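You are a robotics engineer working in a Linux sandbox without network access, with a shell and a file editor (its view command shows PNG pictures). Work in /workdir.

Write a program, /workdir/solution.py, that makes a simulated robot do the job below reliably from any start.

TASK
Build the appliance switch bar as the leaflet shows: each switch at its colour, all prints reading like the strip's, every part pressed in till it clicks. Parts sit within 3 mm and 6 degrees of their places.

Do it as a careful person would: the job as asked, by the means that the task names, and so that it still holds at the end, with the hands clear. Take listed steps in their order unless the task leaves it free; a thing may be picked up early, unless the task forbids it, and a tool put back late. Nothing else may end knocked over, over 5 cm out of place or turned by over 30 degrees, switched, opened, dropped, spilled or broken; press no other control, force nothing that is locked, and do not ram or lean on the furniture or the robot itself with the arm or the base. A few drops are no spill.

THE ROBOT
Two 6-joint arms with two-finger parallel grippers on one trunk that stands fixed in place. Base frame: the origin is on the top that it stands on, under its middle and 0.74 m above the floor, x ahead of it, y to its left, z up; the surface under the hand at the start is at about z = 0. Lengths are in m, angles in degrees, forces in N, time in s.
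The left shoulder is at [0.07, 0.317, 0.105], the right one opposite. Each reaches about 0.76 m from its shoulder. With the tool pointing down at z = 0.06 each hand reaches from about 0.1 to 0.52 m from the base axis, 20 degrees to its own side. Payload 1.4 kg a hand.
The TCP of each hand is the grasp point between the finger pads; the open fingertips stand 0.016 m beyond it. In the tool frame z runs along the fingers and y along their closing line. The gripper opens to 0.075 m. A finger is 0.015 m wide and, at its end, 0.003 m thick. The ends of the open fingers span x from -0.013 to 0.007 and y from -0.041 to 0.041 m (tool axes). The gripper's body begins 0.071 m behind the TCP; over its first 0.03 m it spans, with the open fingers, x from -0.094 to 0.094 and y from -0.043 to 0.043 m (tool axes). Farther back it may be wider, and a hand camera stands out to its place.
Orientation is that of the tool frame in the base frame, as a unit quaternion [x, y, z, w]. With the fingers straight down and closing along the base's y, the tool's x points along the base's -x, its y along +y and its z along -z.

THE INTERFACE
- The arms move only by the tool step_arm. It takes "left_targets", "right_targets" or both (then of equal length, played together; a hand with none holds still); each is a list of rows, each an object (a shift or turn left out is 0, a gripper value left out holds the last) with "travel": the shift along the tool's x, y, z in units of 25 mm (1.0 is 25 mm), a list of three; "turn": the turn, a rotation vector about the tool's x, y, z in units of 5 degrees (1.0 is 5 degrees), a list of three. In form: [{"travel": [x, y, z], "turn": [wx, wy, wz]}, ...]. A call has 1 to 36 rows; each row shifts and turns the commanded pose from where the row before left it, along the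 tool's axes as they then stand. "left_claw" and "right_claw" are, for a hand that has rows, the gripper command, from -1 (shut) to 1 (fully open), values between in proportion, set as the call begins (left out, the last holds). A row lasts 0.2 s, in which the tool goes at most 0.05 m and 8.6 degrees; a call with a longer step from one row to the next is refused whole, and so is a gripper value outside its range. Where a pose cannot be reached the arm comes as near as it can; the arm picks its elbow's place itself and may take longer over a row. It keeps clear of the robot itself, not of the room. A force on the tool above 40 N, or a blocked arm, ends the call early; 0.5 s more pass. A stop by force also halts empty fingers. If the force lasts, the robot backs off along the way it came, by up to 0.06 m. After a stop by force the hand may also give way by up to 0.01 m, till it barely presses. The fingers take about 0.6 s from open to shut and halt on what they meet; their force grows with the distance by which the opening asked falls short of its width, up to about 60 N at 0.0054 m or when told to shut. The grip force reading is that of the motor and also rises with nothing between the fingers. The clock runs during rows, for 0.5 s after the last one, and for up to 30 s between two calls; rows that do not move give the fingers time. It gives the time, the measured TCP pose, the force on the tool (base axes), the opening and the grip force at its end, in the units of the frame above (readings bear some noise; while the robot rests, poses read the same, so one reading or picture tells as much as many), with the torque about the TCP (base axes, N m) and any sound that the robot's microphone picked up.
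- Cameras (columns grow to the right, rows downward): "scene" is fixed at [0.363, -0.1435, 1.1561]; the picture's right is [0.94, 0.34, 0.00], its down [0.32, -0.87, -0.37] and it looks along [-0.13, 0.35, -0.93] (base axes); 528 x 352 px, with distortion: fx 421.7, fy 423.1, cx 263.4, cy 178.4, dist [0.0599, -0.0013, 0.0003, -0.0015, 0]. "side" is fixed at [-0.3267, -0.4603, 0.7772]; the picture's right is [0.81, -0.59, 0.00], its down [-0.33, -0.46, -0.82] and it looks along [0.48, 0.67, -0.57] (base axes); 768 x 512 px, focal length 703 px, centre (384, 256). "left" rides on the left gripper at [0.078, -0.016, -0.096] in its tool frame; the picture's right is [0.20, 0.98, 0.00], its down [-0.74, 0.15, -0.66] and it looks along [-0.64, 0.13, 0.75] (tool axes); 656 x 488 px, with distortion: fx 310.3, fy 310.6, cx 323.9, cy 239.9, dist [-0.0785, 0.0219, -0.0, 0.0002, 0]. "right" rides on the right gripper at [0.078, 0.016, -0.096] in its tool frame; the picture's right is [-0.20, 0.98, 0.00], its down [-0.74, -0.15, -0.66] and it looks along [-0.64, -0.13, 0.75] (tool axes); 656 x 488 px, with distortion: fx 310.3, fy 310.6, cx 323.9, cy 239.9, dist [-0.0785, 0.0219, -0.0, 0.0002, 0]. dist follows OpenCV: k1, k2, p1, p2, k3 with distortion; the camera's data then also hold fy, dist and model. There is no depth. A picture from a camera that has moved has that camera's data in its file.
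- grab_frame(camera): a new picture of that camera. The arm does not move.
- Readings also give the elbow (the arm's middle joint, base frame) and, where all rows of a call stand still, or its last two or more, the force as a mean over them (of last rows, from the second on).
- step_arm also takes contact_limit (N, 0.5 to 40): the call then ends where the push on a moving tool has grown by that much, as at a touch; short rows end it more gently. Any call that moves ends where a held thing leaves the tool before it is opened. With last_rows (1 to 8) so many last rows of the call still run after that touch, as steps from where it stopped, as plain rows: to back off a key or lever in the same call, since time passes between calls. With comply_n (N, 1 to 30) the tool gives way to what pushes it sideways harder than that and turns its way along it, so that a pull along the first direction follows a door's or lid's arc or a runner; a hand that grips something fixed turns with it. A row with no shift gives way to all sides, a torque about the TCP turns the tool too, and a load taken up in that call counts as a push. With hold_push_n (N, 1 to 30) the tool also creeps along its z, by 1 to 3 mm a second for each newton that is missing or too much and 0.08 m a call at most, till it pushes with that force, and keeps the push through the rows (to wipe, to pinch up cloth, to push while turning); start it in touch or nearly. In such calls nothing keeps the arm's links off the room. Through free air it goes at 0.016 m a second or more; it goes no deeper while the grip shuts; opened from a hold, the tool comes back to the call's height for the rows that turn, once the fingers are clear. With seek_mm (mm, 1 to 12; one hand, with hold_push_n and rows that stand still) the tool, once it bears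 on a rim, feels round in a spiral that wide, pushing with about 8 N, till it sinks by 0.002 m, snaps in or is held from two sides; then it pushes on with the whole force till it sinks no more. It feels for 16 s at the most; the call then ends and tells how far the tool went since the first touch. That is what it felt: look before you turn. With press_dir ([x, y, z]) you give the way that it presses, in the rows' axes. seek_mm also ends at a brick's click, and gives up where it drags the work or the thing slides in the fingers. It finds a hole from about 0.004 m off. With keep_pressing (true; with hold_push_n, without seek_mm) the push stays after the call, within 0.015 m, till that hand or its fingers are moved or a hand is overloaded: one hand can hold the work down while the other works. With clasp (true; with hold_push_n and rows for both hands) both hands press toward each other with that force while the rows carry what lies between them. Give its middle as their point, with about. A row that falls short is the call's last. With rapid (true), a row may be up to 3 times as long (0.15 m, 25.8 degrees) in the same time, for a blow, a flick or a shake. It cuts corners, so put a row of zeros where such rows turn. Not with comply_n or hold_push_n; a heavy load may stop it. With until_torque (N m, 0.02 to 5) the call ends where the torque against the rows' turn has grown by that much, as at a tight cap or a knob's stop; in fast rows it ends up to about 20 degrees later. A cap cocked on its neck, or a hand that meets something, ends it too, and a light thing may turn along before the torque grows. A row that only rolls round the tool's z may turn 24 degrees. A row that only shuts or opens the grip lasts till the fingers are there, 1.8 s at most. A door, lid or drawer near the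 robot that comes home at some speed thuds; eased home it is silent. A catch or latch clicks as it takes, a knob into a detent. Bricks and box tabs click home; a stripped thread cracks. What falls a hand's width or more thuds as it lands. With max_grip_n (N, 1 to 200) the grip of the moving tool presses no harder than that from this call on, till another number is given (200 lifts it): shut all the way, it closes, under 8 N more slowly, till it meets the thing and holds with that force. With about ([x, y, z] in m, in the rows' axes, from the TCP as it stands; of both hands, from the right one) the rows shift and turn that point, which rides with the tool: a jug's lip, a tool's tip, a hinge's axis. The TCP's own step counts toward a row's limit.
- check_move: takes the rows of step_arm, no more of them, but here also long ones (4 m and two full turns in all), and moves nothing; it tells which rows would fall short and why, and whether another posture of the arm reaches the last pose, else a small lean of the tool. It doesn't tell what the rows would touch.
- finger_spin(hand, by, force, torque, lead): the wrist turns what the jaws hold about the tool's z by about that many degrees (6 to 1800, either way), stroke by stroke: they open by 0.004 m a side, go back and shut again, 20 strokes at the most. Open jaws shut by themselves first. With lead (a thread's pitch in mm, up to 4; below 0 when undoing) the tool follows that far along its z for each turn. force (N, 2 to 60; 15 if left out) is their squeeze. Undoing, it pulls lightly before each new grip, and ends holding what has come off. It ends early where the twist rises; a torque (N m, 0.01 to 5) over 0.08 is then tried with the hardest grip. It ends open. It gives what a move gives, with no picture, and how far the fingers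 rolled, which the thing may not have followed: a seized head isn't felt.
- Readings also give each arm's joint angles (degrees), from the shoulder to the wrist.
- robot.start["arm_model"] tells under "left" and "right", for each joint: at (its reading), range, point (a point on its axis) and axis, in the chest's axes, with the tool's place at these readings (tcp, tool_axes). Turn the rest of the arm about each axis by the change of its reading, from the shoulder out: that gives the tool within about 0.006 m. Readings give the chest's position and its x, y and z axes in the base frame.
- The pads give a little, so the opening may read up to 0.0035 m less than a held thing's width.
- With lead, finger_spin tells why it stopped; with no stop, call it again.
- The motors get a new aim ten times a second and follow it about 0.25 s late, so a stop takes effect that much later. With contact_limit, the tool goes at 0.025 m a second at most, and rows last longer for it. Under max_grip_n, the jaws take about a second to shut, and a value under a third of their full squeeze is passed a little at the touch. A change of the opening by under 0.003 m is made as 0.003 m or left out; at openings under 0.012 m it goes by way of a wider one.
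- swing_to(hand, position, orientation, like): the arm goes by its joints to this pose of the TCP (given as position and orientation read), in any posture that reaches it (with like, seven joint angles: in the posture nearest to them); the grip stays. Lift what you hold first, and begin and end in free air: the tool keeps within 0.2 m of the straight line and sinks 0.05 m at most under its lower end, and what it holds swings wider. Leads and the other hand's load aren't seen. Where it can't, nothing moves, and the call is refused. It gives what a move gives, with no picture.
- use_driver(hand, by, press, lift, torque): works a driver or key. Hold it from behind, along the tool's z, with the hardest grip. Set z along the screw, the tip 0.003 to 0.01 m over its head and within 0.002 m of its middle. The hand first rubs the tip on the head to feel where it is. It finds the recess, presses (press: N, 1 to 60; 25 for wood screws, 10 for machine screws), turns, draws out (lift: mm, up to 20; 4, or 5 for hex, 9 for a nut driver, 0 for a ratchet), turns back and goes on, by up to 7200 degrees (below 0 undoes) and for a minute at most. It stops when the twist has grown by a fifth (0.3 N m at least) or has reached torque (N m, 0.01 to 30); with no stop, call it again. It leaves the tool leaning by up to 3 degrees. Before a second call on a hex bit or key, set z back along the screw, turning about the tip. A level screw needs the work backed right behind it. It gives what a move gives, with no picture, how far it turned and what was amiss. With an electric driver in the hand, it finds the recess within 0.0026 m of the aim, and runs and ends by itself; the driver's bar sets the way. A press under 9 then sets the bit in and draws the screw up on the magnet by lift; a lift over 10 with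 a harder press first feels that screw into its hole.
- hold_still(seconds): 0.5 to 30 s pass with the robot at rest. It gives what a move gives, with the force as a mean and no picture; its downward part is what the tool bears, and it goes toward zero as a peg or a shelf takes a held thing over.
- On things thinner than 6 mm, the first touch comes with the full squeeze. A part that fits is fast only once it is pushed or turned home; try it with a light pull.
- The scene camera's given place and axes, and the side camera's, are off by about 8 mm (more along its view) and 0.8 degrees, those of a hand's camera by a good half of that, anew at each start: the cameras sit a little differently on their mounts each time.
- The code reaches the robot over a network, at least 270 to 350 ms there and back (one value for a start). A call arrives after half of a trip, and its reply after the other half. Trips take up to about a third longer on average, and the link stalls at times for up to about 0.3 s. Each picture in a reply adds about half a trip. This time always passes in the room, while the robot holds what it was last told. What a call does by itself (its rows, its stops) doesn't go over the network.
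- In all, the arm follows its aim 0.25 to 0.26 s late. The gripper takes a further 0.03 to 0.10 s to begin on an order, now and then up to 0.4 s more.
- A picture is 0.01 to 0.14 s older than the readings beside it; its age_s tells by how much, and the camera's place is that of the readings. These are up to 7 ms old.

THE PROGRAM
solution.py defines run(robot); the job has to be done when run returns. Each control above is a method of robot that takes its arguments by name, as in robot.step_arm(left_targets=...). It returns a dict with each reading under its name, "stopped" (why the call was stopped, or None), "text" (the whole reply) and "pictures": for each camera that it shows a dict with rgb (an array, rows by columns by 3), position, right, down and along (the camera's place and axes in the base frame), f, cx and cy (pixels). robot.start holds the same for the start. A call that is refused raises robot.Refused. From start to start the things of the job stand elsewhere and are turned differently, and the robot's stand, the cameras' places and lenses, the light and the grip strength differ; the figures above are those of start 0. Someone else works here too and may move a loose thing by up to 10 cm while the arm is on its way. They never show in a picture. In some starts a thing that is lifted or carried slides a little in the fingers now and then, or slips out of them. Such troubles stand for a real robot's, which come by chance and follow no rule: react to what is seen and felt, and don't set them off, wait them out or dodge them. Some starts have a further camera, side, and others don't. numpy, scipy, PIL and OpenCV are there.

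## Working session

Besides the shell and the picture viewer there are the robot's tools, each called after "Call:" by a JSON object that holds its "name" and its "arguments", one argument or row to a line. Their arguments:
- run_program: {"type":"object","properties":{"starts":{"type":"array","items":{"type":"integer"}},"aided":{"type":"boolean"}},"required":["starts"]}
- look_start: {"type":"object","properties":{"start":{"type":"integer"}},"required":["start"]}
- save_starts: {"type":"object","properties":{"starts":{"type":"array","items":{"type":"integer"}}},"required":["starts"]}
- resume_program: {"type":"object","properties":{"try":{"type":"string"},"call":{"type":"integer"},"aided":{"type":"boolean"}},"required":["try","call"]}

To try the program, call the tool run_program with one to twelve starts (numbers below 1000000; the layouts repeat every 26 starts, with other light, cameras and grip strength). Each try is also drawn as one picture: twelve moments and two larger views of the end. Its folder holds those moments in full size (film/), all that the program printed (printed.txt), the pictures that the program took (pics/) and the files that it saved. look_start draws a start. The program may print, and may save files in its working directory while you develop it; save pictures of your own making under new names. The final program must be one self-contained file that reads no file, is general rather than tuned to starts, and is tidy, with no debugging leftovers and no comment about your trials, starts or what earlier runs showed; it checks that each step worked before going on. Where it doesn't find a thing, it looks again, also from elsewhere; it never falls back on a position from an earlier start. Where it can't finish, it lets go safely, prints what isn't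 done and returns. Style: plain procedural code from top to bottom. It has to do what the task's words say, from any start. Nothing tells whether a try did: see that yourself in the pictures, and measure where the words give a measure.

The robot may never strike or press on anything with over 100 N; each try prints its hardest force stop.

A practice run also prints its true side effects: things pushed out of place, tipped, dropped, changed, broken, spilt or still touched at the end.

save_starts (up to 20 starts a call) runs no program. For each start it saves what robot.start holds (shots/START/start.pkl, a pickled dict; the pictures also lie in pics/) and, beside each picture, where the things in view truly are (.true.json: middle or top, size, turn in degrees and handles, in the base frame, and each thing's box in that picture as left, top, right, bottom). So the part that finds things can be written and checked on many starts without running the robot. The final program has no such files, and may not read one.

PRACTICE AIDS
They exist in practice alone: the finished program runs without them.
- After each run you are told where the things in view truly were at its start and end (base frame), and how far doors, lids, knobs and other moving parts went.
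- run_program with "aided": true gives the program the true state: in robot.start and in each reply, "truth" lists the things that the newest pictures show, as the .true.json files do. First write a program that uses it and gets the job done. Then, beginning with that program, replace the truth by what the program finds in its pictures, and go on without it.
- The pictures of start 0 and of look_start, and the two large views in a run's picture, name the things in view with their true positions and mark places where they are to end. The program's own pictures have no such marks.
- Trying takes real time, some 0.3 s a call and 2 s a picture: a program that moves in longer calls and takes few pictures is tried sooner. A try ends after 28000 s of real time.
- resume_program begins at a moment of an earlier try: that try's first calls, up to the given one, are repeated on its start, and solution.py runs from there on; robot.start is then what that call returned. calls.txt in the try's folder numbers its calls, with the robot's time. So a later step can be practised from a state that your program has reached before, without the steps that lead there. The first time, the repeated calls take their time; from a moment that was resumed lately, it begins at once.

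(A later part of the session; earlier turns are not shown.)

```bash
cd /workdir && cat src/3_vision.py src/4_search.py
```

```text
# ---------------------------------------------------------------- fitting shapes to pictures

def make_view(picture, camera=None):
    """An undistorted picture with its camera's pose and maps of its edges by direction."""
    lens = np.array([(picture["f"], 0, picture["cx"]), (0, picture.get("fy", picture["f"]), picture["cy"]), (0, 0, 1)])
    size = picture["rgb"].shape[1::-1]
    maps = cv2.initUndistortRectifyMap(lens, np.array(picture.get("dist", np.zeros(5)), float), None, lens, size, cv2.CV_32F)
    rgb = cv2.remap(picture["rgb"].astype(np.float32), *maps, cv2.INTER_CUBIC, borderMode=cv2.BORDER_REPLICATE)
    rgb = cv2.GaussianBlur(np.clip(rgb, 0, 255), (0, 0), 0.6)
    if camera is None:
        camera = shift(*np.multiply(picture["position"], 1000))
        camera[:3, :3] = Rotation.from_matrix(np.transpose([picture[k] for k in ("right", "down", "along")])).as_matrix()
    return Record(rgb=rgb, lens=lens, size=np.array(size), camera=camera, screens=[], edge_maps={})


def edge_maps(view, blur):
    if 0 not in view.edge_maps:
        soft = cv2.GaussianBlur(np.sqrt(view.rgb + 8), (0, 0), 0.7)
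        dx, dy = (cv2.Sobel(soft, cv2.CV_32F, k, 1 - k, scale=1 / 8) for k in (1, 0))
        xx, xy, yy = ((a * b).sum(2) for a, b in ((dx, dx), (dx, dy), (dy, dy)))
        strength, angle = (xx + yy) / (xx + yy + 0.12), np.arctan2(2 * xy, xx - yy)
        view.edge_maps[0] = [strength * np.maximum(np.cos(angle - np.float32(k * np.pi / 4)), 0) ** 2 for k in range(8)]
    if blur not in view.edge_maps:
        kernel = cv2.getStructuringElement(cv2.MORPH_ELLIPSE, (blur | 1, blur | 1))
        maps = np.array([cv2.GaussianBlur(cv2.dilate(one, kernel), (0, 0), blur / 2) for one in view.edge_maps[0]])
        maps -= 0.6 * maps.mean(0)
        maps[:, [0, -1]] = maps[:, :, [0, -1]] = 0
        view.edge_maps[blur] = maps
    return view.edge_maps[blur]


def project(view, points, pose=np.eye(4)):
    seen = carry(inv(view.camera) @ pose, points) @ view.lens.T
    return seen[..., :2] / np.maximum(seen[..., 2:], 1e-3)


def in_frame(view, pixels, border):
    return ((pixels > border) & (pixels < view.size - 1 - border)).all(-1)


def colours_at(view, pixels):
    pixels = np.atleast_3d(pixels.astype(np.float32)).reshape(len(pixels), -1, 2)
    return cv2.remap(view.rgb, pixels, None, cv2.INTER_LINEAR, borderMode=cv2.BORDER_REPLICATE)


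def visible_edges(view, shape, pose, screens=None):
    """The shape's edge points that can be seen, with the edges' normals in the picture."""
    pixels = project(view, shape.points, pose)
    along = project(view, shape.points + shape.directions, pose) - pixels
    length = norm(along, axis=1)
    shown = in_frame(view, pixels, 4) & (length > 0.15)
    if shape.planes is not None:
        shown[shown] = ~hidden(shape.planes, shape.points[shown], (inv(pose) @ view.camera)[:3, 3])
    if screens is not None:
        shown[shown] = ~hidden(screens, carry(pose, shape.points[shown]), view.camera[:3, 3])
    return shape.points[shown], along[shown, ::-1] * (-1, 1) / length[shown, None]


def rate(view, shape, poses, blur, screens=None, most=160):
    """How well each of some like poses of the shape lies on the picture's edges."""
    points, normals = visible_edges(view, shape, poses[0], screens)
    if len(points) < 12:
        return np.zeros(len(poses))
    every = len(points) // most + 1
    layer = np.round(np.arctan2(normals[::every, 1], normals[::every, 0]) * 8 / np.pi).astype(int) % 8
    x, y = np.moveaxis(np.clip(project(view, points[::every], poses) + 0.5, 0, view.size - 1).astype(int), -1, 0)
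    return edge_maps(view, blur)[layer, y, x].mean(1)


def edge_offsets(view, pixels, normals, reach):
    """How far along its normal the picture has an edge for each pixel, and how far to trust it."""
    steps = np.arange(-reach - 2.0, reach + 3)
    across = pixels[:, None] + steps[:, None] * normals[:, None]
    profile = sum(colours_at(view, across + k * normals[:, None, ::-1] * (-1, 1)) for k in (-2, 0, 2)) / 3
    slope = norm(profile[:, 2:] - profile[:, :-2], axis=2) / 2
    middle = slope[:, 1:-1]
    contrast = middle / np.sqrt(profile[:, 2:-2].mean(2) / 128 + 0.15)
    peaks = (middle >= slope[:, :-2]) & (middle > slope[:, 2:]) & (contrast > 4.5)
    merit = peaks * np.sqrt(contrast) * np.exp(-(steps[2:-2] / reach) ** 2)
    row, best = np.arange(len(pixels)), merit.argmax(1)
    a, b, c = (slope[row, best + k] for k in range(3))
    trust = peaks[row, best] * np.minimum(1, contrast[row, best] / 16)
    return np.where(trust > 0, steps[best + 2] + 0.5 * (a - c) / np.minimum(a - 2 * b + c, -1e-6), 0), trust


def align(view, shape, pose, pivot, doubt, screens=None, move=np.zeros(6), reaches=(6, 4, 3, 2, 2)):
    """Moves the shape about the pivot, within the doubt, till its edges lie on the picture's."""
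    local, prior = inv(pivot) @ pose, np.diag(1 / np.square(doubt))
    for reach in reaches:
        points, normals = visible_edges(view, shape, pivot @ twist(move) @ local, screens)
        if len(points) < 12:
            return Record(pose=pose, score=0, count=0)
        pixels = project(view, points, pivot @ twist(move) @ local)
        offsets, trust = edge_offsets(view, pixels, normals, reach)
        nudged = project(view, points, pivot @ twist(move + np.eye(6) * 0.01) @ local)
        slope = ((nudged - pixels) * normals).sum(2).T / 0.01
        change = np.zeros(6)
        for _ in range(4):
            misses = offsets - slope @ change
            weights = trust / (1 + (misses * 4 / reach) ** 2) ** 2 * 4 / reach ** 2
            knowledge = slope.T @ (slope * weights[:, None])
            change = np.linalg.solve(knowledge + prior, slope.T @ (weights * offsets) - prior @ move)
        move = move + change
    hits = (trust > 0) & (np.abs(misses) < 0.8)
    return Record(pose=pivot @ twist(move) @ local, score=hits.mean(), count=len(points), move=move, knowledge=knowledge)


def fit(view, shape, pose, pivot, doubt, screens=None, enough=0.7, tries=3):
    """Like align, but if that fails it searches the whole doubt from coarse to fine."""
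    doubt = np.array(doubt, float)
    best = align(view, shape, pose, pivot, doubt, screens)
    for _ in range(tries):
        if best.score >= enough:
            break
        moves = np.zeros((1, 6))
        for blur, share in ((9, 1), (5, 0.4), (3, 0.15)):
            moves = np.r_[moves, moves[job.random.integers(len(moves), size=2500)] + job.random.normal(size=(2500, 6)) * doubt * share]
            moves = moves[np.argsort(-rate(view, shape, pivot @ twist(moves) @ inv(pivot) @ pose, blur, screens))[:12]]
        for move in moves[[0, 5]]:
            best = max(best, align(view, shape, pose, pivot, doubt, screens, move), key=lambda result: result.score)
    return best


def calibrate_mount(hand, view):
    """Finds where the camera sits on the gripper from the edges of the fingers."""
    edges = []
    for side, corners in ((-1, [(7.44, 2.83, 15.96), (6.8, 0, 15.96), (7.57, 7.74, -11.82), (7.62, 21.11, -44),
                                (-4.98, -0.4, 14.61), (-45.9, 2.05, -32)]),
                          (1, [(7.77, 2.69, 15.7), (6.78, 0, 15.7), (8.08, 7.29, -11.96), (8.21, 22.11, -48),
                               (-4.59, -0.38, 14.54), (-45.5, 1.83, -32)])):
        corners = (np.array(corners) + (0, hand.width / 2, 0)) * (1, side * hand.side, 1)
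        edges += list(corners[[(0, 2), (2, 3), (0, 1), (4, 5)], :])
    points, directions = spread_along(edges, 1)
    fingers = Record(points=points, directions=directions, planes=None)
    view.camera = hand.mount
    result = fit(view, fingers, np.eye(4), shift(*hand.mount[:3, 3]), (5, 5, 5, 0.3, 0.3, 0.3), enough=0.9)
    if result.score > 0.6:
        hand.mount = inv(result.pose) @ hand.mount
    return result.score > 0.6


def built_shape():
    """The bar with all that has been fitted to it so far."""
    pieces = [(BAR, np.eye(4))] + [(SHAPES[part.kind], part.pose) for part in job.parts if part.fitted and part.kind != "grommet"]
    return Record(points=np.concatenate([carry(pose, shape.points) for shape, pose in pieces]),
                  directions=np.concatenate([shape.directions @ pose[:3, :3].T for shape, pose in pieces]),
                  planes=faces(np.concatenate([carry(pose, shape.solids) for shape, pose in pieces])))


def look(hand):
    """A picture from the hand, placed by the bar where that is in sight, else by the arm's model."""
    picture = job.robot.grab_frame(camera=hand.name)["pictures"][hand.name]
    tool = tool_at(hand, hand.q)
    view = make_view(picture, tool @ hand.mount)
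    gripper = list(gripper_solids(hand.width))
    held = [] if hand.held is None else list(carry(hand.grip, SHAPES[hand.held.kind].solids))
    screens = faces([*carry(tool, np.array(gripper + held)), *arm_solids(hand, hand.q)[:-2], *FURNITURE])
    slope = sensitivity(hand, hand.q)
    floor = np.array([0.45, 0.45, 0.45, 0.17, 0.17, 0.17])
    doubt = np.sqrt(np.diag(slope @ hand.doubt @ slope.T) + 4 * floor ** 2)
    bar = built_shape()
    view.placed = False
    if len(visible_edges(view, bar, np.eye(4), screens)[0]) > 70:
        result = fit(view, bar, np.eye(4), tool, doubt, screens, 0.65, 2 if hand.calibrated else 10)
        view.placed = result.score > (0.5 if hand.calibrated else 0.62) and result.count > 70
        if view.placed:
            tool = inv(result.pose) @ tool
            learn(hand, hand.q, tool, np.diag(floor ** 2) + 4 * inv(result.knowledge + np.eye(6) * 1e-3))
    view.hand, view.tool, view.camera = hand, tool, tool @ hand.mount
    view.bias = inv(tool) @ tool_at(hand, hand.q)
    if hand.held is not None:
        hand.held.pose = tool @ hand.grip
    view.screens = [*carry(tool, np.array(gripper)), *arm_solids(hand, hand.q)[:-2]]
    view.doubt = np.where(view.placed, floor * 2, doubt)
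    if view.placed:
        read_strip(view)
    return view


def search_bar(view):
    """Likely poses of the bar on the bench, in the frame that the view's camera is given in."""
    places = lattice(np.arange(120, 460, 6), np.arange(-150, 520, 6))
    places = places[np.argsort(norm(places - places.mean(0), axis=1))]
    blur = 3 if view.camera[2, 3] > 600 else 9
    board = np.r_[lattice((-150, -138, 138, 150), (-30, 0, 30), [18]), lattice(np.arange(-120, 121, 40), [45], [18])]
    guesses = []
    for angle in np.arange(-126, -53, 4):
        poses = shift(*places.T, 0) @ turn("z", angle)
        poses = poses[in_frame(view, project(view, poses[:, :3, 3]), 20)]
        if len(poses):
            red, green, _ = np.moveaxis(colours_at(view, project(view, board, poses)), -1, 0)
            scores = rate(view, BAR, poses, blur) * (red > 1.13 * green).mean(1)
            guesses += [(scores[k], poses[k]) for k in np.argsort(-scores)[:40:10]]
    guesses.sort(key=lambda guess: -guess[0])
    doubt = (8, 8, 8, 1, 1, 3) if blur == 3 else (15, 15, 12, 4, 4, 4)
    results = [fit(view, BAR, pose, pose, doubt, tries=int(blur > 3)) for score, pose in guesses[:12] if score > 0.6 * guesses[0][0]]
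    return max(results, key=lambda result: result.score, default=Record(score=0))


# ---------------------------------------------------------------- recognising the parts

def hue_name(colours):
    """The rocker colour of each pixel, or "" where it is too pale or too dark for one."""
    hue, saturation, value = cv2.cvtColor(np.float32(colours).reshape(-1, 1, 3) / 255, cv2.COLOR_RGB2HSV)[:, 0].T
    names = np.select([(hue < 14) | (hue > 330), (hue > 38) & (hue < 66) & (saturation > 0.6),
                       (hue > 112) & (hue < 170) & (saturation > 0.42), (hue > 195) & (hue < 250)], COLOURS, "")
    return np.where((saturation > 0.33) & (saturation * value > 0.1), names, "")


def commonest_hue(colours, share):
    names = hue_name(colours)
    best = max(COLOURS, key=lambda name: (names == name).sum())
    return best if (names == best).mean() > share else "fuse"


def read_module(view, part, screens):
    """Reads a module's colour and which way its print runs, if this view shows them better than before."""
    eye = (inv(part.pose) @ view.camera)[:3, 3]
    scale = (view.lens[0, 0] / norm(eye)) ** 2
    face = lattice(np.arange(-7.5, 8), np.arange(-12.5, 13), [FLANGE + 1.5])
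    sides = np.r_[lattice([-9.6, 9.6], np.arange(-12.5, 13), [FLANGE + 1.7]), lattice(np.arange(-7.5, 8), [-14.3, 14.3], [FLANGE + 1.7])]
    facing = np.r_[np.full(len(face), eye[2] - FLANGE), 2 * np.where(np.abs(sides[:, 0]) > 9, np.sign(sides[:, 0]) * eye[0],
                                                                     np.sign(sides[:, 1]) * eye[1])] / norm(eye)
    points = np.r_[face, sides]
    pixels = project(view, points, part.pose)
    shown = (facing > 0.25) & in_frame(view, pixels, 2) & ~hidden(SHAPES["module"].planes, points, eye, 0.6)
    shown &= ~hidden(screens, carry(part.pose, points), view.camera[:3, 3], 1)
    area, face_on = facing[shown].sum() * scale, shown[:len(face)].mean() > 0.9 and facing[0] > 0.5
    if area > max(25, 0.7 * part.colour_seen):
        kind = commonest_hue(colours_at(view, pixels[shown]), 0.35)
        if kind != "fuse" or area > 250 and (part.kind not in COLOURS or face_on and facing[0] > 0.7):
            part.kind, part.colour_seen = kind, area
    if face_on and scale > 1.8:
        top = FLANGE + (0.25 if part.kind == "fuse" else 3)
        patch = lattice(np.arange(-7.5, 7.6, 0.5), np.arange(-12.5, 12.6, 0.5), [top])
        grey = colours_at(view, project(view, patch, part.pose)).mean(2).reshape(31, 51)
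        ink = np.abs(grey - np.median(grey))[np.r_[2:9, 22:29]].mean(0)
        upper, lower = np.sort(ink[30:])[-6:].mean(), np.sort(ink[:21])[-6:].mean()
        if max(upper, lower) > 1.6 * min(upper, lower):
            part.pose, part.print_seen = part.pose @ turn("z", 0 if upper > lower else 180), True


def read_strip(view):
    """Notes the colour of the strip's mark at each slot that is in full view; a fuse has none."""
    screens = screens_for(view)
    for x, votes in zip(SLOTS, job.strip):
        points = lattice(x + np.arange(-8, 9, 4), (-38, -35.5), [18.2])
        pixels = project(view, points)
        if in_frame(view, pixels, 4).all() and not hidden(screens, points, view.camera[:3, 3]).any():
            votes.append(commonest_hue(colours_at(view, pixels), 0.5))


def screens_for(view, part=None):
    others = [carry(other.pose, SHAPES[other.kind].solids) for other in job.parts if other is not part]
    return faces([*view.screens, *BAR.solids, *FURNITURE, *(solid for solids in others for solid in solids)])


def is_bench(colours):
    """The bench is a pale green."""
    red, green, blue = np.moveaxis(np.log(colours + 6), -1, 0)
    greenness = green - (red + blue) / 2
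    return (greenness > 0.075) & (greenness < 0.5) & (red - green < 0.04)


def looks_right(view, kind, pose, screens):
    """Whether the picture has the part's colour where its top would be: white, or black for a grommet."""
    if kind in FRAMES:
        return True
    solids = carry(pose, SHAPES[kind].solids)
    quads = sides(solids[:2])[faces(solids[:2])[..., 2].T > 0.6]
    rims = np.concatenate([quads, (quads + np.roll(quads, 1, 1)) / 2], 1)
    points = (0.86 * rims + 0.14 * rims.mean(1, keepdims=True)).reshape(-1, 3)
    points = points[in_frame(view, project(view, points), 2) & ~hidden(np.concatenate([screens, faces(solids)], 1), points, view.camera[:3, 3])]
    everything = view.rgb[::8, ::8].reshape(-1, 3)
    if len(points) < 3 or not is_bench(everything).any():
        return False
    colours = colours_at(view, project(view, points))[:, 0]
    brightness = np.percentile(colours.mean(1), 65) / np.median(everything[is_bench(everything)].mean(1))
    return is_bench(colours).mean() < 0.6 and (brightness < 0.88) == (kind == "grommet")


def at_rest(part):
    """The part's pose, set down on the bench if it is close to a way of resting there."""
    for rest in MODULE_RESTS if part.kind in MODULES else GROMMET_RESTS if part.kind == "grommet" else ():
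        for up in (rest[2, :3], rest[2, :3] * (-1, -1, 1)):
            if up @ part.pose[2, :3] > 0.99 and abs(part.pose[2, 3] - rest[2, 3]) < 4:
                pose = part.pose @ twist(np.r_[0, 0, 0, np.degrees(np.cross(up, part.pose[2, :3]))])
                return raised(pose, rest[2, 3] - pose[2, 3])
    return part.pose


def refit(view, part, share=0.65):
    """Looks for the part close to where it was. Gives True, False, or None if that place is out of sight."""
    shape, screens = SHAPES[part.kind], screens_for(view, part)
    whole = (~hidden(shape.planes, shape.points, (inv(part.pose) @ view.camera)[:3, 3])).sum()
    if len(visible_edges(view, shape, part.pose, screens)[0]) < whole * (0.3 if part.kind in FRAMES else share):
        return None
    result = fit(view, shape, at_rest(part), shift(*part.pose[:3, 3]), np.hypot((2.5, 2.5, 1, 1, 1, 4), view.doubt), screens, 0.68, 2)
    if result.score < 0.52 or not looks_right(view, part.kind, result.pose, screens):
        return False
    part.pose, part.score = result.pose, result.score
    if part.kind in MODULES:
        read_module(view, part, screens)
    return True


def new_part(kind, pose, score):
    return Record(kind=kind, pose=pose, score=score, fitted=False, colour_seen=0, print_seen=False, failures=0)


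def identify(view, place):
    """The module or grommet that lies about this place, or None."""
    screens = screens_for(view)
    offsets = lattice(np.arange(-18, 19, 3), np.arange(-18, 19, 3))
    offsets = offsets[np.argsort(norm(offsets, axis=1))] + place
    blur = 3 if norm(view.camera[:3, 3] - (*place, 0)) > 230 else 5
    guesses = []
    for kind, rests in (("module", MODULE_RESTS), ("grommet", GROMMET_RESTS)):
        for rest in rests:
            lying = abs(rest[2, 2]) < 0.9
            middle = shift(*-carry(rest, (0, 0, -5 * (kind == "module")))[:2], 0) @ rest
            found = []
            for angle in range(0, 360 if lying else 180 if kind == "module" else 1, 10):
                poses = shift(*offsets.T, 0) @ turn("z", angle) @ middle
                scores = rate(view, SHAPES[kind], poses, blur, most=70)
                found.append((scores.max(), poses[scores.argmax()]))
            found.sort(key=lambda guess: -guess[0])
            guesses += [(kind, pose) for _, pose in found[:5 if rest is ON_SIDE else 2]]
    best = None
    for kind, pose in guesses:
        result = align(view, SHAPES[kind], pose, shift(*pose[:3, 3]), np.hypot((4, 4, 1, 1, 1, 8), view.doubt), screens)
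        if result.score > (0.55 if best is None else best.score) and result.count > 30 and looks_right(view, kind, result.pose, screens):
            best = new_part(kind, result.pose, result.score)
    if best is not None and best.kind == "module":
        read_module(view, best, screens)
    return best


def in_plain_sight(view, points):
    rays = view.camera[:3, 3] - points
    return (in_frame(view, project(view, points), 22) & (norm(rays, axis=1) < 400) & (rays[:, 2] > 0.55 * norm(rays, axis=1))
            & ~hidden(faces(view.screens), points, view.camera[:3, 3], 7))


def forget(part):
    job.parts = [other for other in job.parts if other is not part]


def search_frame(view, kind):
    """The grid or the plate, wherever it lies in this view, or None."""
    shape, screens = SHAPES[kind], screens_for(view)
    places = lattice(np.arange(BENCH[0] + 100, BENCH[1] - 100, 5), np.arange(-150, BENCH[3], 5), (0, 12, 30, BOX_TOP))
    places = places[in_frame(view, project(view, places), 0) & (norm(places - view.camera[:3, 3], axis=1) < 380)]
    places = places[np.argsort(norm(project(view, places) - view.size / 2, axis=1))]
    guesses = []
    for angle in range(-90, 90, 4) if len(places) else ():
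        poses = shift(*places.T) @ turn("z", angle)
        scores = rate(view, shape, poses, 9, most=60)
        guesses += [(scores[k], poses[k]) for k in np.argsort(-scores)[:24:8]]
    guesses.sort(key=lambda guess: -guess[0])
    results = [fit(view, shape, pose, pose, (6, 6, 8, 4, 4, 3), screens, tries=1) for _, pose in guesses[:12]]
    best = max((result for result in results if result.count > 90), key=lambda result: result.score, default=None)
    return new_part(kind, best.pose, best.score) if best is not None and best.score > 0.68 else None


def notice(view, but=None):
    """Brings the list of loose parts up to date with what this view shows."""
    for part in [part for part in job.parts if not part.fitted and part is not view.hand.held and part is not but]:
        if in_plain_sight(view, part.pose[None, :3, 3])[0] and refit(view, part) is False and part.kind not in FRAMES:
            forget(part)
    for kind in set(FRAMES) - {part.kind for part in job.parts}:
        job.parts += filter(None, [search_frame(view, kind)])
    pixels = lattice(np.arange(3, view.size[0], 4), np.arange(3, view.size[1], 4))
    pixels = pixels[~is_bench(colours_at(view, pixels)[:, 0])]
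    rays = np.c_[pixels, np.ones(len(pixels))] @ (view.camera[:3, :3] @ inv(view.lens)).T
    eye = view.camera[:3, 3]
    rays = rays[rays[:, 2] < -0.5 * norm(rays, axis=1)]
    points = eye + rays * (12 - eye[2]) / rays[:, 2:]
    points = points[(points[:, :2] > BENCH[::2]).all(1) & (points[:, :2] < BENCH[1::2]).all(1) & (norm(points - eye, axis=1) < 420)]
    held = [carry(part.pose, solid) for part in job.parts if part is view.hand.held for solid in SHAPES[part.kind].hull]
    known = faces([*view.screens, *held, *surroundings(view.hand)])
    on_bench = eye + (points - eye) * (eye[2] - 1) / (eye[2] - 12)
    points = points[~hidden(known, on_bench, eye, 3)]
    for _ in range(8):
        if len(points) < 8:
            break
        areas = (4 * norm(points - eye, axis=1) / view.lens[0, 0]) ** 2
        near = norm(points[::3, None] - points, axis=2) < 20
        if (near @ areas).max() < 130:
            break
        place = points[near[(near @ areas).argmax()]].mean(0)
        part = identify(view, place[:2])
        if part is not None and all(norm(part.pose[:3, 3] - other.pose[:3, 3]) > 18 for other in job.parts):
            job.parts.append(part)
            points = points[~hidden(faces(carry(part.pose, SHAPES[part.kind].hull)), points, eye, 4)]
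        points = points[norm(points - place, axis=1) > 22]


# ---------------------------------------------------------------- looking round

def park(hand):
    """Folds the arm where it is, then swings it aside."""
    anchor(hand)
    follow(hand, [np.r_[hand.aim[0], FOLDED[1:5], hand.aim[5]], hand.aside])


def make_room_for(hand):
    other = job.hands["right" if hand.name == "left" else "left"]
    if np.abs(other.q - other.aside).max() > 5:
        travel(other, other.aside)


def reach_any(hand, postures):
    """Goes to the first of some postures that there is a clear way to."""
    for q in postures[:4]:
        try:
            travel(hand, q, 75)
            return True
        except Trouble:
            continue
    return False


def viewpoints(hand, target, ranges, margin=20):
    """Clear postures from which the hand's camera sees a point, the nearest first."""
    angle, tilt, reach = lattice(np.arange(0, 360, 15), (-25, -12, 0, 12, 25), ranges).T
    sight = np.outer(reach, (-0.33, 0.05 * hand.side, 0.94)) + hand.mount[:3, 3]
    q = joints_for(hand, shift(*target) @ turn("z", angle) @ turn("y", tilt) @ DOWN @ shift(*-sight.T))
    q = q[slack(q) > 1]
    if len(q):
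        planes = faces(surroundings(hand))
        q = q[clearance(hand, q, planes, 75, load_points(hand)) > margin]
        eyes = (tool_at(hand, q) @ hand.mount)[:, :3, 3]
        q = q[[not hidden(planes, [np.add(target, (0, 0, 20))], eye)[0] for eye in eyes]]
    return q[np.argsort(norm((q - hand.q) * EFFORT, axis=1))]


def find_bar():
    """Finds the bar roughly, and with that where the arms stand in its frame."""
    hand = job.hands["left"]
    for swing in (None, -10, -45, 25):
        if swing is None:
            view = make_view(job.robot.grab_frame(camera="scene")["pictures"]["scene"])
        else:
            follow(hand, [np.array([swing, -25, 115, 85, 0, 0.0])])
            view = make_view(job.robot.grab_frame(camera="left")["pictures"]["left"], hand.read @ hand.mount)
        result = search_bar(view)
        if result.score > 0.4:
            level = shift(*result.pose[:2, 3], 0) @ turn("z", np.degrees(np.arctan2(result.pose[1, 0], result.pose[0, 0])))
            for each in job.hands.values():
                each.stand, each.errors, each.doubt = inv(level) @ each.foot, 0 * ERROR_SIZES, np.diag(ERROR_SIZES ** 2)
                # The tool itself is nearly where it is read, whatever the joints' offsets.
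                q = np.array([0, 15, 100, 65, 0, 0.0])
                learn(each, q, tool_at(each, q), np.diag(np.square([14, 14, 5, 30, 30, 30])))
            if calibrate_arm(hand):
                return
    raise Trouble("the bar was not found")


def calibrate_arm(hand):
    """Looks at the bar from unlike postures."""
    make_room_for(hand)
    nearest = np.clip(hand.stand[0, 3], -70, 100)
    tried, sights = [], 0
    for _ in range(8):
        q = viewpoints(hand, (nearest + (job.random.uniform(-50, 50) if sights else 0), 0, 40), (190, 230), 25 if sights else 45)
        if len(q):
            novelty = np.min([norm(q - old, axis=1) for old in tried], 0) if tried else -norm(q[:, 4:], axis=1)
            reach_any(hand, q[np.argsort(0.2 * norm(q - hand.q, axis=1) - np.minimum(novelty, 70))])
            tried.append(hand.q)
            sights += look(hand).placed
            hand.calibrated = sights >= 2
        if sights == 4:
            break
    return hand.calibrated


def explore(found, around=None):
    """Looks over the bench, or the part of it round a place, till found() holds."""
    cells = lattice(np.arange(BENCH[0] + 20, BENCH[1] - 20, 30), np.arange(BENCH[2] + 50, BENCH[3] - 10, 30), [20])
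    if around is not None:
        cells = cells[norm(cells[:, :2] - around[:2], axis=1) < 130]
    for hand in job.hands.values():
        cells = cells[distance(faces([*BAR.solids, *arm_solids(hand, hand.q)[:5]]), cells) > 8]
    for hand, reach in zip(job.hands.values(), (570, 520)):
        for _ in range(20):
            mine = norm(cells[:, :2] - hand.stand[:2, 3], axis=1) < reach
            if found() or not mine.any():
                break
            if not hand.calibrated and not calibrate_arm(hand):
                break
            make_room_for(hand)
            first = np.argmin(np.where(mine, norm(cells - tool_at(hand, hand.q)[:3, 3], axis=1), np.inf))
            target = cells[mine & (norm(cells - cells[first], axis=1) < 150)].mean(0)
            choices = viewpoints(hand, target, (240, 280))[:60]
            if not len(choices):
                choices = viewpoints(hand, cells[first], (180, 240, 300))[:60]
            gripper = gripper_solids(75)
            gains = [in_plain_sight(Record(camera=tool @ hand.mount, lens=hand.lens, size=hand.size, screens=carry(tool, gripper)), cells).sum()
                     for tool in tool_at(hand, choices)] if len(choices) else []
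            if reach_any(hand, choices[np.argsort(-np.divide(gains, 150 + norm((choices - hand.q) * EFFORT, axis=1)))]):
                view = look(hand)
                notice(view)
                seen = in_plain_sight(view, cells) & ~hidden(faces([*BAR.solids, *FURNITURE]), cells, view.camera[:3, 3])
            else:
                seen = np.zeros(len(cells), bool)
            cells = cells[~seen & ((np.arange(len(cells)) != first) | (seen.sum() > 3))]
    return found()


def get_ready(robot):
    job.robot, job.reading = robot, robot.start
    for name in ("left", "right"):
        set_up_hand(name)
    take_reading(robot.start)
    for hand in job.hands.values():
        view = make_view(robot.start["pictures"][hand.name])
        hand.lens, hand.size = view.lens, view.size
        known = calibrate_mount(hand, view)
        park(hand)
        if not known:
            calibrate_mount(hand, make_view(robot.grab_frame(camera=hand.name)["pictures"][hand.name]))
    find_bar()
    job.parts += [new_part(kind, pose, 0) for kind, pose in RACK_PLACES.items()]
```

```bash
cd /workdir && cat src/5_planning.py src/6_handling.py src/7_job.py
```

```text
# ---------------------------------------------------------------- planning a part's way to its seat

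def grasp_pair(place, tilt, width, cost, pad=(1, 0, 13), play=8):
    """The two grasps that close along the place's y, tilted about it, with the place at this point of the pads."""
    return [Record(tool=place @ turn("y", tilt) @ DOWN @ turn("z", flip) @ inv(shift(*pad)),
                   width=width, opening=min(75, width + 2 * play), cost=cost) for flip in (0, 180)]


def grasps_for(kind):
    """Grasps as poses of the tool in the part's frame; the usual ones cost nothing."""
    grasps = []
    if kind == "grommet":
        for tilt, play in lattice((-16, -8, 0, -25, 12, -35, 24, 35), (7, 4)):
            place, pad = shift(0, 0, 1.3 + 4.5 * abs(np.sin(np.radians(tilt)))), (1.3 - np.clip(tilt / 8, -2, 2), 0, 16)
            grasps += grasp_pair(place, tilt, 25.5, abs(tilt + 12) // 10 + 7 - play, pad, play)[:1]
    elif kind in FRAMES:
        for x, tilt, depth in lattice((0, -30, 30, -60, 60), (0, -12, 12, -24, 24), (9, 14)):
            cost = (x / 15) ** 2 + abs(tilt) // 13 * 2 + depth - 9
            grasps += grasp_pair(shift(x, 0, 4.5), tilt, np.ptp(SHAPES[kind].skin[:, 1]), cost, (0, 0, depth))
    else:
        flange, across, deep = shift(0, 0, FLANGE / 2), turn("z", 90), shift(0, 0, -4.8) @ turn("x", 90)
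        grasps += grasp_pair(flange, 0, 38, 0, (-1, 0, 13)) + grasp_pair(flange @ across, 0, 24.8, 12, (-1, 0, 13))
        grasps += grasp_pair(shift(0, 0, -10), 180, 32.9, 3)
        for side in (-1, 1):
            grasps += grasp_pair(flange, 20 * side, 38, 6, (-1, 0, 13))
            for tilt in (126, 135, 144):
                grasps += grasp_pair(shift(2 * side, 0, -13), tilt * side, 32.9, 3)
            for tilt in (36, 42, 48, 57, 66, 75, 84.4, 94, 103, 112, 122, 132):
                grasps += grasp_pair(flange @ shift(3.5 * side, 0, 0), tilt * side, 38, 0 if tilt in (42, 84.4) else 1)
                grasps += grasp_pair(flange @ shift(6 * side, 0, 0), tilt * side, 38, 8, play=4)
            for tilt in (42, 54, 66, 78, 90, 102, 114, 126, 138):
                grasps += grasp_pair(deep @ shift(3 * side, 0, 0), tilt * side, 34.8, 12, play=5)
                grasps += grasp_pair(flange @ across @ shift(10 * side, 0, 0), tilt * side, 24.8, 3)
            grasps += grasp_pair(flange @ shift(10.5 * side, 0, 0), 84.4 * side, 38, 9, play=5)
    return grasps


def hold_costs(hand, tools, opening, planes, lean, least=1):
    """How awkward it is to take or let go of a part with the tool at these poses; endless where it can't be done."""
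    costs = np.full(len(tools), np.inf)
    left = np.flatnonzero((np.abs(tools[:, 2, 1]) < 0.2) & (tools[:, 2, 2] < -np.cos(np.radians(lean))))
    if len(left):
        q, above = joints_for(hand, np.array([tools[left], hover_over(tools[left])]))
        spare = np.minimum(slack(q), slack(above) + 1)
        left, q, above, spare = (values[spare > 1.5] for values in (left, q, above, spare))
    if len(left):
        gap = np.minimum(clearance(hand, q, planes, opening), clearance(hand, above, planes, opening) - 2)
        strain = np.abs(q[:, 4]) / 60 + np.maximum(q[:, 2] - 128, 0) / 4
        costs[left] = np.where(gap > least, 14 / np.maximum(gap, 1) + 8 / spare + strain, np.inf)
    return costs + 3 * (hand.name == "right")


def placing_costs(hand, plan, grasp, planes, least=1):
    tools = plan.poses @ grasp.tool
    return np.r_[hold_costs(hand, tools[plan.is_seat], grasp.width + 5, planes, plan.lean, least),
                 hold_costs(hand, tools[~plan.is_seat], grasp.opening, planes, 56, least)]


def resting_places(part, seat):
    """Poses on free bench, near the part and its seat, in which it can be set down for a new grasp."""
    if part.kind in FRAMES:
        places = shift((-155, 0, 155), 135, 12)
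        others = [other.pose[:3, 3] for other in job.parts if other.kind in FRAMES and not other.fitted and other is not part]
        return places[[all(norm(place[:3, 3] - other) > 280 for other in others) for place in places]]
    spots = lattice(np.arange(BENCH[0] + 70, BENCH[1] - 40, 20), np.arange(BENCH[2] + 70, BENCH[3], 20), [10])
    hand = job.hands["left"]
    room = distance(faces([*surroundings(hand, part), *arm_solids(hand, hand.q)[:5]]), spots)
    merit = 2.5 * np.minimum(room, 90) - 0.6 * norm(spots - seat[:3, 3], axis=1) - 0.4 * norm(spots - part.pose[:3, 3], axis=1)
    chosen = []
    for spot in spots[room > 45][np.argsort(-merit[room > 45])]:
        if len(chosen) < 9 + 3 * part.failures and all(norm(spot - other) > 65 for other in chosen):
            chosen.append(spot)
    rests = GROMMET_RESTS[:1]
    if part.kind in MODULES:
        now = max((rest @ turn("z", k) for rest in MODULE_RESTS for k in (0, 180)), key=lambda rest: rest[2, :3] @ part.pose[2, :3])
        rests = [UPRIGHT] if now[2, 2] > 0.9 else [UPRIGHT, now] if now[2, 2] > -0.9 else [UPRIGHT, now, ON_SIDE]
    turned = np.concatenate([turn("z", np.arange(0, 360, 20)) @ rest for rest in rests])
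    return np.concatenate([shift(x, y, 0) @ turned for x, y, _ in chosen])


def make_plan(part, seat):
    """The poses that the part can be brought to, with the cost of getting from each to the seat."""
    seats = seat @ turn("z", np.arange(0, 360, 90 if part.kind == "grommet" else 360))
    poses = np.r_[seats, resting_places(part, seat)]
    plan = Record(poses=poses, is_seat=np.arange(len(poses)) < len(seats), lean=12 if part.kind in MODULES else 28,
                  planes={name: faces(surroundings(hand, part)) for name, hand in job.hands.items()})
    costs = np.array([placing_costs(hand, plan, grasp, plan.planes[hand.name]) + grasp.cost / 2 for hand in job.hands.values()
                      for grasp in grasps_for(part.kind) if grasp.cost <= 4 * part.failures])
    detour = (norm(poses[:, :3, 3] - seat[:3, 3], axis=1) + norm(poses[:, :3, 3] - part.pose[:3, 3], axis=1)) / 150
    plan.to_go = np.where(plan.is_seat, 0, np.inf)
    for _ in range(4):
        onward = (costs + plan.to_go).min(1, keepdims=True)
        plan.to_go = np.where(plan.is_seat, 0, (costs + onward).min(0) + detour + 12)
    return plan


def choose_grasp(part, plan):
    """The best hand and grasp for the part as it lies, if there is one. After failures, chance has a say."""
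    poses = part.pose @ turn("z", np.arange(0, 360, 15 if part.kind == "grommet" else 360))
    options = []
    for hand in job.hands.values():
        for grasp in grasps_for(part.kind):
            costs = hold_costs(hand, poses @ grasp.tool, grasp.opening, plan.planes[hand.name], 56)
            costs += grasp.cost + part.failures * job.random.uniform(0, 4, len(poses))
            options.append((costs.min(), hand, grasp, poses[costs.argmin()]))
    least, best = np.inf, (None, None)
    for cost, hand, grasp, pose in sorted(options, key=lambda option: option[0]):
        if cost + (0 if abs(grasp.tool[2, 2]) > 0.85 else plan.to_go[~plan.is_seat].min()) < least:
            cost += (placing_costs(hand, plan, grasp, plan.planes[hand.name]) + plan.to_go).min()
            if cost < least:
                least, best, part.pose = cost, (hand, grasp), pose
    return best


def choose_place(hand, plan, may_fit):
    """The index of the best of the plan's poses for the part as it is held."""
    as_held = Record(tool=inv(hand.grip), width=hand.grasp.width, opening=hand.grasp.opening)
    costs = placing_costs(hand, plan, as_held, faces(surroundings(hand)), -0.7) + np.minimum(plan.to_go, 500)
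    costs += norm(joints_for(hand, plan.poses @ as_held.tool) - hand.q, axis=1) / 100
    costs[plan.is_seat] += 0 if may_fit else np.inf
    if not np.isfinite(costs.min()):
        raise Trouble("there is no place for the part as it is held")
    return costs.argmin()


def touches(spot, width, planes):
    """Ways to set the fingertips on a spot, as (cost, hand, pose of the tool), the best first."""
    angle, tilt = lattice(np.arange(0, 360, 180 if width else 15), (0, -10, 10, -20, 20)).T
    tools = spot @ turn("z", angle) @ turn("y", tilt) @ DOWN @ shift(-1.3, 0, -16)
    ways = [(cost, hand, tool) for hand in job.hands.values()
            for cost, tool in zip(hold_costs(hand, tools, width, planes[hand.name], 25) + np.abs(tilt) / 5, tools)]
    return sorted((way for way in ways if np.isfinite(way[0])), key=lambda way: way[0])


# ---------------------------------------------------------------- picking up and setting down

def set_fingers(hand, width, **options):
    step(hand, [np.eye(4), np.eye(4)], claw_for(width), **options)


def miss(hand, tool):
    return norm(tool[:3, 3] - tool_at(hand, hand.q)[:3, 3])


def check_hold(hand, leeway=(0.4, 0.3, 0.4, 0.4, 0.5, 0.4)):
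    """Looks how the part sits in the fingers, where it may have slid."""
    part, view = hand.held, look(hand)
    if hand.width < hand.grasp.width - 9:
        raise Trouble("the part has left the fingers")
    shape, screens, pads = SHAPES[part.kind], screens_for(view, part), view.tool @ shift(0, 0, 10)
    steady = align(view, shape, part.pose, pads, leeway, screens)
    slid = fit(view, shape, part.pose, pads, (3, 0.8, 3, 1.5, 6, 1.5), screens, 0.72)
    result = slid if slid.score > steady.score + 0.1 else steady
    dbg('  hold %.2f %.2f' % (steady.score, slid.score), 'n', result.count, 'w %.1f' % hand.width, untwist(inv(part.pose) @ result.pose))
    if result.score < (0.2 if part.kind == "grommet" else 0.45):
        raise Trouble("the part is not seen in the fingers")
    part.pose = result.pose
    if part.kind in MODULES:
        read_module(view, part, screens)
    hand.grip = inv(view.tool) @ part.pose
    return view


def look_again(hand, part):
    """A close look before touching a part. Gives the view, or None if what it shows calls for a new plan."""
    before, kind, view = part.pose, part.kind, look(hand)
    there = refit(view, part, 0.35)
    dbg('  refit', there, '%.2f' % part.score, part.kind, untwist(inv(before) @ part.pose))
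    if there is False:
        forget(part)
    notice(view, part)
    if there is None:
        raise Trouble("the part is out of sight")
    change = untwist(inv(before) @ part.pose)
    return view if there and part.kind == kind and norm(change[:3]) < 7 and norm(change[3:]) < 12 else None


def pick_up(hand, part, grasp):
    make_room_for(hand)
    approach(hand, part.pose @ grasp.tool, grasp.opening)
    view = look_again(hand, part)
    if view is None:
        return
    tool = part.pose @ grasp.tool @ view.bias
    glide(hand, tool)
    dbg('  arrive', tool_at(hand, hand.q)[:3, 3] - tool[:3, 3], 'dq', hand.q - hand.aim, 'q', hand.q.round(), 'gap', clearance(hand, hand.q[None], faces(surroundings(hand, part)), hand.width), job.reading[hand.name + '_contact_force'])
    if settle(hand, tool, 1.2) > 3:
        raise Trouble("the fingers did not get round the part")
    set_fingers(hand, 0, max_grip_n=40 if part.kind == "grommet" else 55)
    dbg('  grip', tool_at(hand, hand.q)[:3, 3] - tool[:3, 3], 'w %.1f' % hand.width, 'of', grasp.width, job.reading[hand.name + '_grasp_force'])
    hand.held, hand.grasp, hand.source = part, grasp, part.pose
    hand.grip = inv(tool_at(hand, hand.q) @ inv(view.bias)) @ part.pose
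    hand.grip = shift(0, -(hand.grip @ grasp.tool)[1, 3], 0) @ hand.grip
    glide(hand, raised(tool, 18))
    check_hold(hand, (1.2, 0.7, 1.2, 1, 1, 1))


def let_go(hand, width):
    """Opens the fingers and backs off."""
    hand.held.pose = tool_at(hand, hand.q) @ hand.grip
    hand.held = None
    set_fingers(hand, width)
    glide(hand, hover_over(tool_at(hand, hand.q)))


def set_down(hand, pose):
    part = hand.held
    approach(hand, pose @ inv(hand.grip))
    view = check_hold(hand)
    notice(view)
    if distance(faces(surroundings(hand)), carry(pose, SHAPES[part.kind].skin)).min() < -3:
        raise Trouble("the place is taken")
    pose = min((pose, pose @ turn("z", 180)), key=lambda each: norm(each - part.pose))
    tool = pose @ inv(hand.grip) @ view.bias
    glide(hand, tool)
    dbg('  down', tool_at(hand, hand.q)[:3, 3] - tool[:3, 3], job.reading[hand.name + '_contact_force'])
    if settle(hand, tool, 3) > 7:
        raise Trouble("the part did not get to its place")
    let_go(hand, hand.grasp.opening)


def drag(part):
    """Slides a part that the fingers can't get round to where it has more room, with their tips on its top."""
    skin = carry(part.pose, SHAPES[part.kind].skin)
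    spot = shift(*skin.mean(0)[:2], skin[:, 2].max() - 1.5)
    planes = {name: faces(surroundings(hand, part)) for name, hand in job.hands.items()}
    left = job.hands["left"]
    near = faces([*surroundings(left, part), *arm_solids(left, left.q)[:5]])
    moves = turn("z", np.arange(0, 360, 20) + job.random.uniform(0, 20))[:, :3, 0] * 45
    room = np.array([[distance(near, skin + move * share).min() for share in (0, 0.2, 0.5, 1)] for move in moves])
    ends = (spot[:3, 3] + moves)[:, :2]
    free = (room.min(1) > room[:, 0] - 1) & (ends > np.add(BENCH[::2], 70)).all(1) & (ends < np.add(BENCH[1::2], -40)).all(1)
    for move in moves[free][np.argsort(-room[free, -1])]:
        for _, hand, tool in touches(spot, 0, planes)[:12]:
            if np.isfinite(hold_costs(hand, shift(*move)[None] @ tool, 0, planes[hand.name], 25)[0]):
                make_room_for(hand)
                approach(hand, tool, 0)
                before, view = part.pose, look_again(hand, part)
                if view is not None:
                    tool = shift(*(part.pose - before)[:3, 3]) @ tool @ view.bias
                    for offset in ((0, 0, 0), (0, 0, -7), move + (0, 0, -7), move + (0, 0, 45)):
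                        glide(hand, shift(*offset) @ tool, 0.3)
                        dbg('   drag', tool_at(hand, hand.q)[:3, 3] - tool[:3, 3], job.reading[hand.name + '_contact_force'])
                    part.pose = shift(*move) @ part.pose
                    set_fingers(hand, 75)
                    notice(look(hand))
                return
    raise Trouble("the part can't be got at")


# ---------------------------------------------------------------- fitting

def line_up(hand, pose, tip):
    """Brings the held part to a pose, by pictures that show both it and the bar."""
    reach = 120 if hand.held.kind in FRAMES else 0 if hand.held.kind == "grommet" else 19
    for attempt in range(5):
        view = check_hold(hand)
        tool = pose @ inv(hand.grip) @ view.bias
        error = untwist(inv(pose @ shift(*tip)) @ hand.held.pose @ shift(*tip))
        dbg('  line', np.round(error, 1).tolist(), view.placed)
        if abs(error[5]) > 90 and reach:
            raise Trouble("the print runs the other way")
        if attempt == 4 or view.placed and max(norm(error[:2]), abs(error[2]) / 3, abs(np.radians(error[5])) * reach) < 0.7:
            return view
        if norm(error[:3]) > 3 or norm(error[3:5]) > 2:
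            glide(hand, tool)
            settle(hand, tool, 0.7)
        else:
            nudge(hand, carry(hand.grip, tip), -pose[:3, :3] @ error[:3] * (1, 1, 0.5), error[5] * (reach > 0))


def push_till_click(hand, clicks, most):
    """Pushes down on what the hand touches, harder and harder till so many clicks are counted, and eases off."""
    start = tool_at(hand, hand.q)
    for depth in range(6, 55, 5):
        force = job.reading[hand.name + "_contact_force"][2]
        if job.clicks >= clicks or force > most:
            break
        glide(hand, raised(start, -depth))
        dbg('   push', depth, 'f %.1f' % job.reading[hand.name + "_contact_force"][2], 'moved', tool_at(hand, hand.q)[:3, 3] - start[:3, 3])
    glide(hand, raised(tool_at(hand, hand.q), -3))


def feel_for_opening(hand):
    down = -tool_at(hand, hand.q)[2, :3]
    step(hand, [np.eye(4)] * 3, hold_push_n=6, seek_mm=4, press_dir=down.tolist())
    hand.anchored = False


def insert(hand, seat, clicks, offset=(0, 0, 0)):
    """Puts the held part into its seat, pushes it home and lets go. It is not forced where it stands on a rim."""
    part = hand.held
    depth = {"grommet": STEM + 2, "grid": 7, "plate": 13}.get(part.kind, BODY)
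    approach(hand, seat @ inv(hand.grip))
    line_up(hand, raised(shift(*offset) @ seat, depth + 3), (0, 0, -depth * (part.kind not in FRAMES)))
    start, read = tool_at(hand, hand.aim), tool_at(hand, hand.q)
    level = read[2, 3] - (part.pose[2, 3] - seat[2, 3])
    for height in (depth - 10, -1) if depth > 15 else (-1,):
        glide(hand, raised(start, level + height - read[2, 3]), 0.25)
        reached = tool_at(hand, hand.q)[2, 3] - level
        dbg('   enter', height, 'reached %.1f' % reached, (tool_at(hand, hand.q) - read)[:2, 3], job.reading[hand.name + '_contact_force'])
        if reached > height + 3.8:
            feel_for_opening(hand)
            reached = tool_at(hand, hand.q)[2, 3] - level
            dbg('   SEEK reached %.1f' % reached, (tool_at(hand, hand.q) - read)[:2, 3], job.reading[hand.name + '_contact_force'])
            start = raised(tool_at(hand, hand.q), start[2, 3] - tool_at(hand, hand.q)[2, 3])
            if reached > height + 3.8:
                glide(hand, raised(start, 5))
                raise Trouble("the part did not go in")
    push_till_click(hand, clicks, 27)
    let_go(hand, hand.grasp.width + 5)


def is_in_seat(hand, part, seat):
    view = look(hand)
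    result = fit(view, SHAPES[part.kind], seat, seat, (2, 2, 4, 3, 3, 3), screens_for(view, part))
    error = untwist(inv(seat) @ result.pose)
    dbg('  SEATED', part.kind, job.clicks, '%.2f' % result.score, error)
    return result.score > 0.5 and norm(error[:2]) < 3 and error[2] < 5 and norm(error[3:5]) < 10


def press(part, along):
    """Presses a part that is in its seat with the fingertips, on either side of any opening or rocker."""
    top, width = {"grommet": (CAP, 0), "grid": (GRID_THICK, 41), "plate": (PLATE_THICK, 46)}.get(part.kind, (FLANGE, 30.5))
    planes = {name: faces(surroundings(hand, part)) for name, hand in job.hands.items()}
    ways = touches(part.pose @ shift(along, 0, top + 1.5), width, planes)
    if not ways:
        raise Trouble("the part can't be pressed")
    _, hand, tool = ways[0]
    try:
        make_room_for(hand)
        approach(hand, tool, width)
        tool = tool @ look(hand).bias
        glide(hand, raised(tool, 4))
        settle(hand, raised(tool, 4), 1)
        glide(hand, raised(tool, -1))
        push_till_click(hand, job.clicks + 1, 31)
    finally:
        rise(hand)


def rise(hand):
    if tool_at(hand, hand.q)[2, 3] < 90:
        glide(hand, hover_over(tool_at(hand, hand.q)))


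# ---------------------------------------------------------------- the job

def next_part(seats):
    """The handiest loose part for one of the open seats, and that seat's index."""
    held = [hand.held for hand in job.hands.values() if hand.held is not None]
    for unread in (False, True):
        pairs = [(norm(part.pose[:3, 3] - seat[:3, 3]) + 200 * part.failures - 500 * (part.pose[2, 2] > 0.9), k, part)
                 for part in held or job.parts if not part.fitted for k, (kind, seat) in enumerate(seats)
                 if part.kind == ("module" if unread and kind in MODULES else kind)]
        if pairs:
            return min(pairs, key=lambda pair: pair[0])[1:]
    return (0, held[0]) if held else None


def find_part(seats):
    """Like next_part, but looks round, and doubts colours that were read from afar, till there is one."""
    for _ in range(3):
        if explore(lambda: next_part(seats) is not None):
            return next_part(seats)
        for part in job.parts:
            if part.kind in MODULES and part.colour_seen < 1200:
                part.kind, part.colour_seen = "module", 1200
    raise Trouble("no part was found for the %s" % seats[0][0])


def recover(hand):
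    """After trouble: rises clear and, if the part has left the fingers, looks for it."""
    set_fingers(hand, 0 if hand.held else hand.width)
    place = tool_at(hand, hand.q)
    if hand.held is not None and hand.width < hand.grasp.width - 9:
        forget(hand.held)
        hand.held, count = None, len(job.parts)
        glide(hand, hover_over(place), claw=1)
        notice(look(hand))
        explore(lambda: len(job.parts) > count, place[:3, 3])
    else:
        rise(hand)


def press_home():
    """Presses the fitted parts, the latest first, till each has been heard to click and none to come loose."""
    fitted = sorted((part for part in job.parts if part.fitted), key=lambda part: -part.fitted)
    for along in (0, 70, -70):
        for part in fitted[:1 + 3 * (along != 0)]:
            if job.clicks < len(fitted):
                try:
                    dbg('PRESS', part.kind, along)
                    press(part, along * (part.kind in FRAMES))
                except Trouble as trouble:
                    dbg('TROUBLE', trouble)
                    continue
    if job.clicks < len(fitted):
        print("The %s is in its place, but no click was heard." % fitted[0].kind)
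    job.clicks = len(fitted)


def fill(seats):
    """Fits a part to each of the seats, given as (kind, pose)."""
    for _ in range(16 * len(seats)):
        index, part = find_part(seats)
        kind, seat = seats[index]
        hand = next((hand for hand in job.hands.values() if hand.held is part), None)
        try:
            plan = make_plan(part, seat)
            if hand is None:
                hand, grasp = choose_grasp(part, plan)
                if hand is None:
                    part.failures += 1
                    dbg('NOGRASP', part.kind, part.pose[:3, 3], part.failures)
                    if part.failures > 2:
                        drag(part)
                    continue
                dbg('PICK', part.kind, 'for', kind, 'at', part.pose[:3, 3], hand.name, 'cost', grasp.cost, 'from', -grasp.tool[:3, 2], 'x', grasp.tool[:3, 0])
                pick_up(hand, part, grasp)
            if hand.held is part:
                place = choose_place(hand, plan, part.kind == kind and (kind not in MODULES or part.print_seen))
                dbg('PLACE', part.kind, plan.poses[place][:3, 3], plan.poses[place][2, :3], plan.is_seat[place], part.print_seen)
                if plan.is_seat[place]:
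                    count = sum(bool(other.fitted) for other in job.parts)
                    insert(hand, plan.poses[place], count + 1)
                    if not is_in_seat(hand, part, plan.poses[place]) and job.clicks <= count:
                        raise Trouble("the part is not in its seat")
                    part.pose, part.fitted = plan.poses[place], count + 1
                    del seats[index]
                    press_home()
                else:
                    set_down(hand, plan.poses[place])
        except Trouble as trouble:
            dbg('TROUBLE', trouble)
            part.failures += 1
            if hand is not None:
                recover(hand)
        if not seats:
            return
    raise Trouble("too many attempts")


def run(robot):
    get_ready(robot)
    explore(lambda: len(job.parts) >= 12)
    dbg([''.join(v[0] for v in votes) for votes in job.strip]); _parts()
    top = BOX_TOP + 8.8
    fill([("grommet", shift(x, 0, FLOOR)) for x in (-60, 60)])
    fill([("grid", shift(0, 0, BOX_TOP + 0.6))])
    fill([(kind, shift(x, 0, top)) for kind, x in zip(("red", "blue", "green", "yellow"), SLOTS[::2])])
    fill([("fuse", shift(x, 0, top)) for x in SLOTS[1::2]])
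    fill([("plate", shift(0, 0, top))])
    dbg([''.join(v[0] for v in votes) for votes in job.strip])
    make_room_for(job.hands["right"])
```

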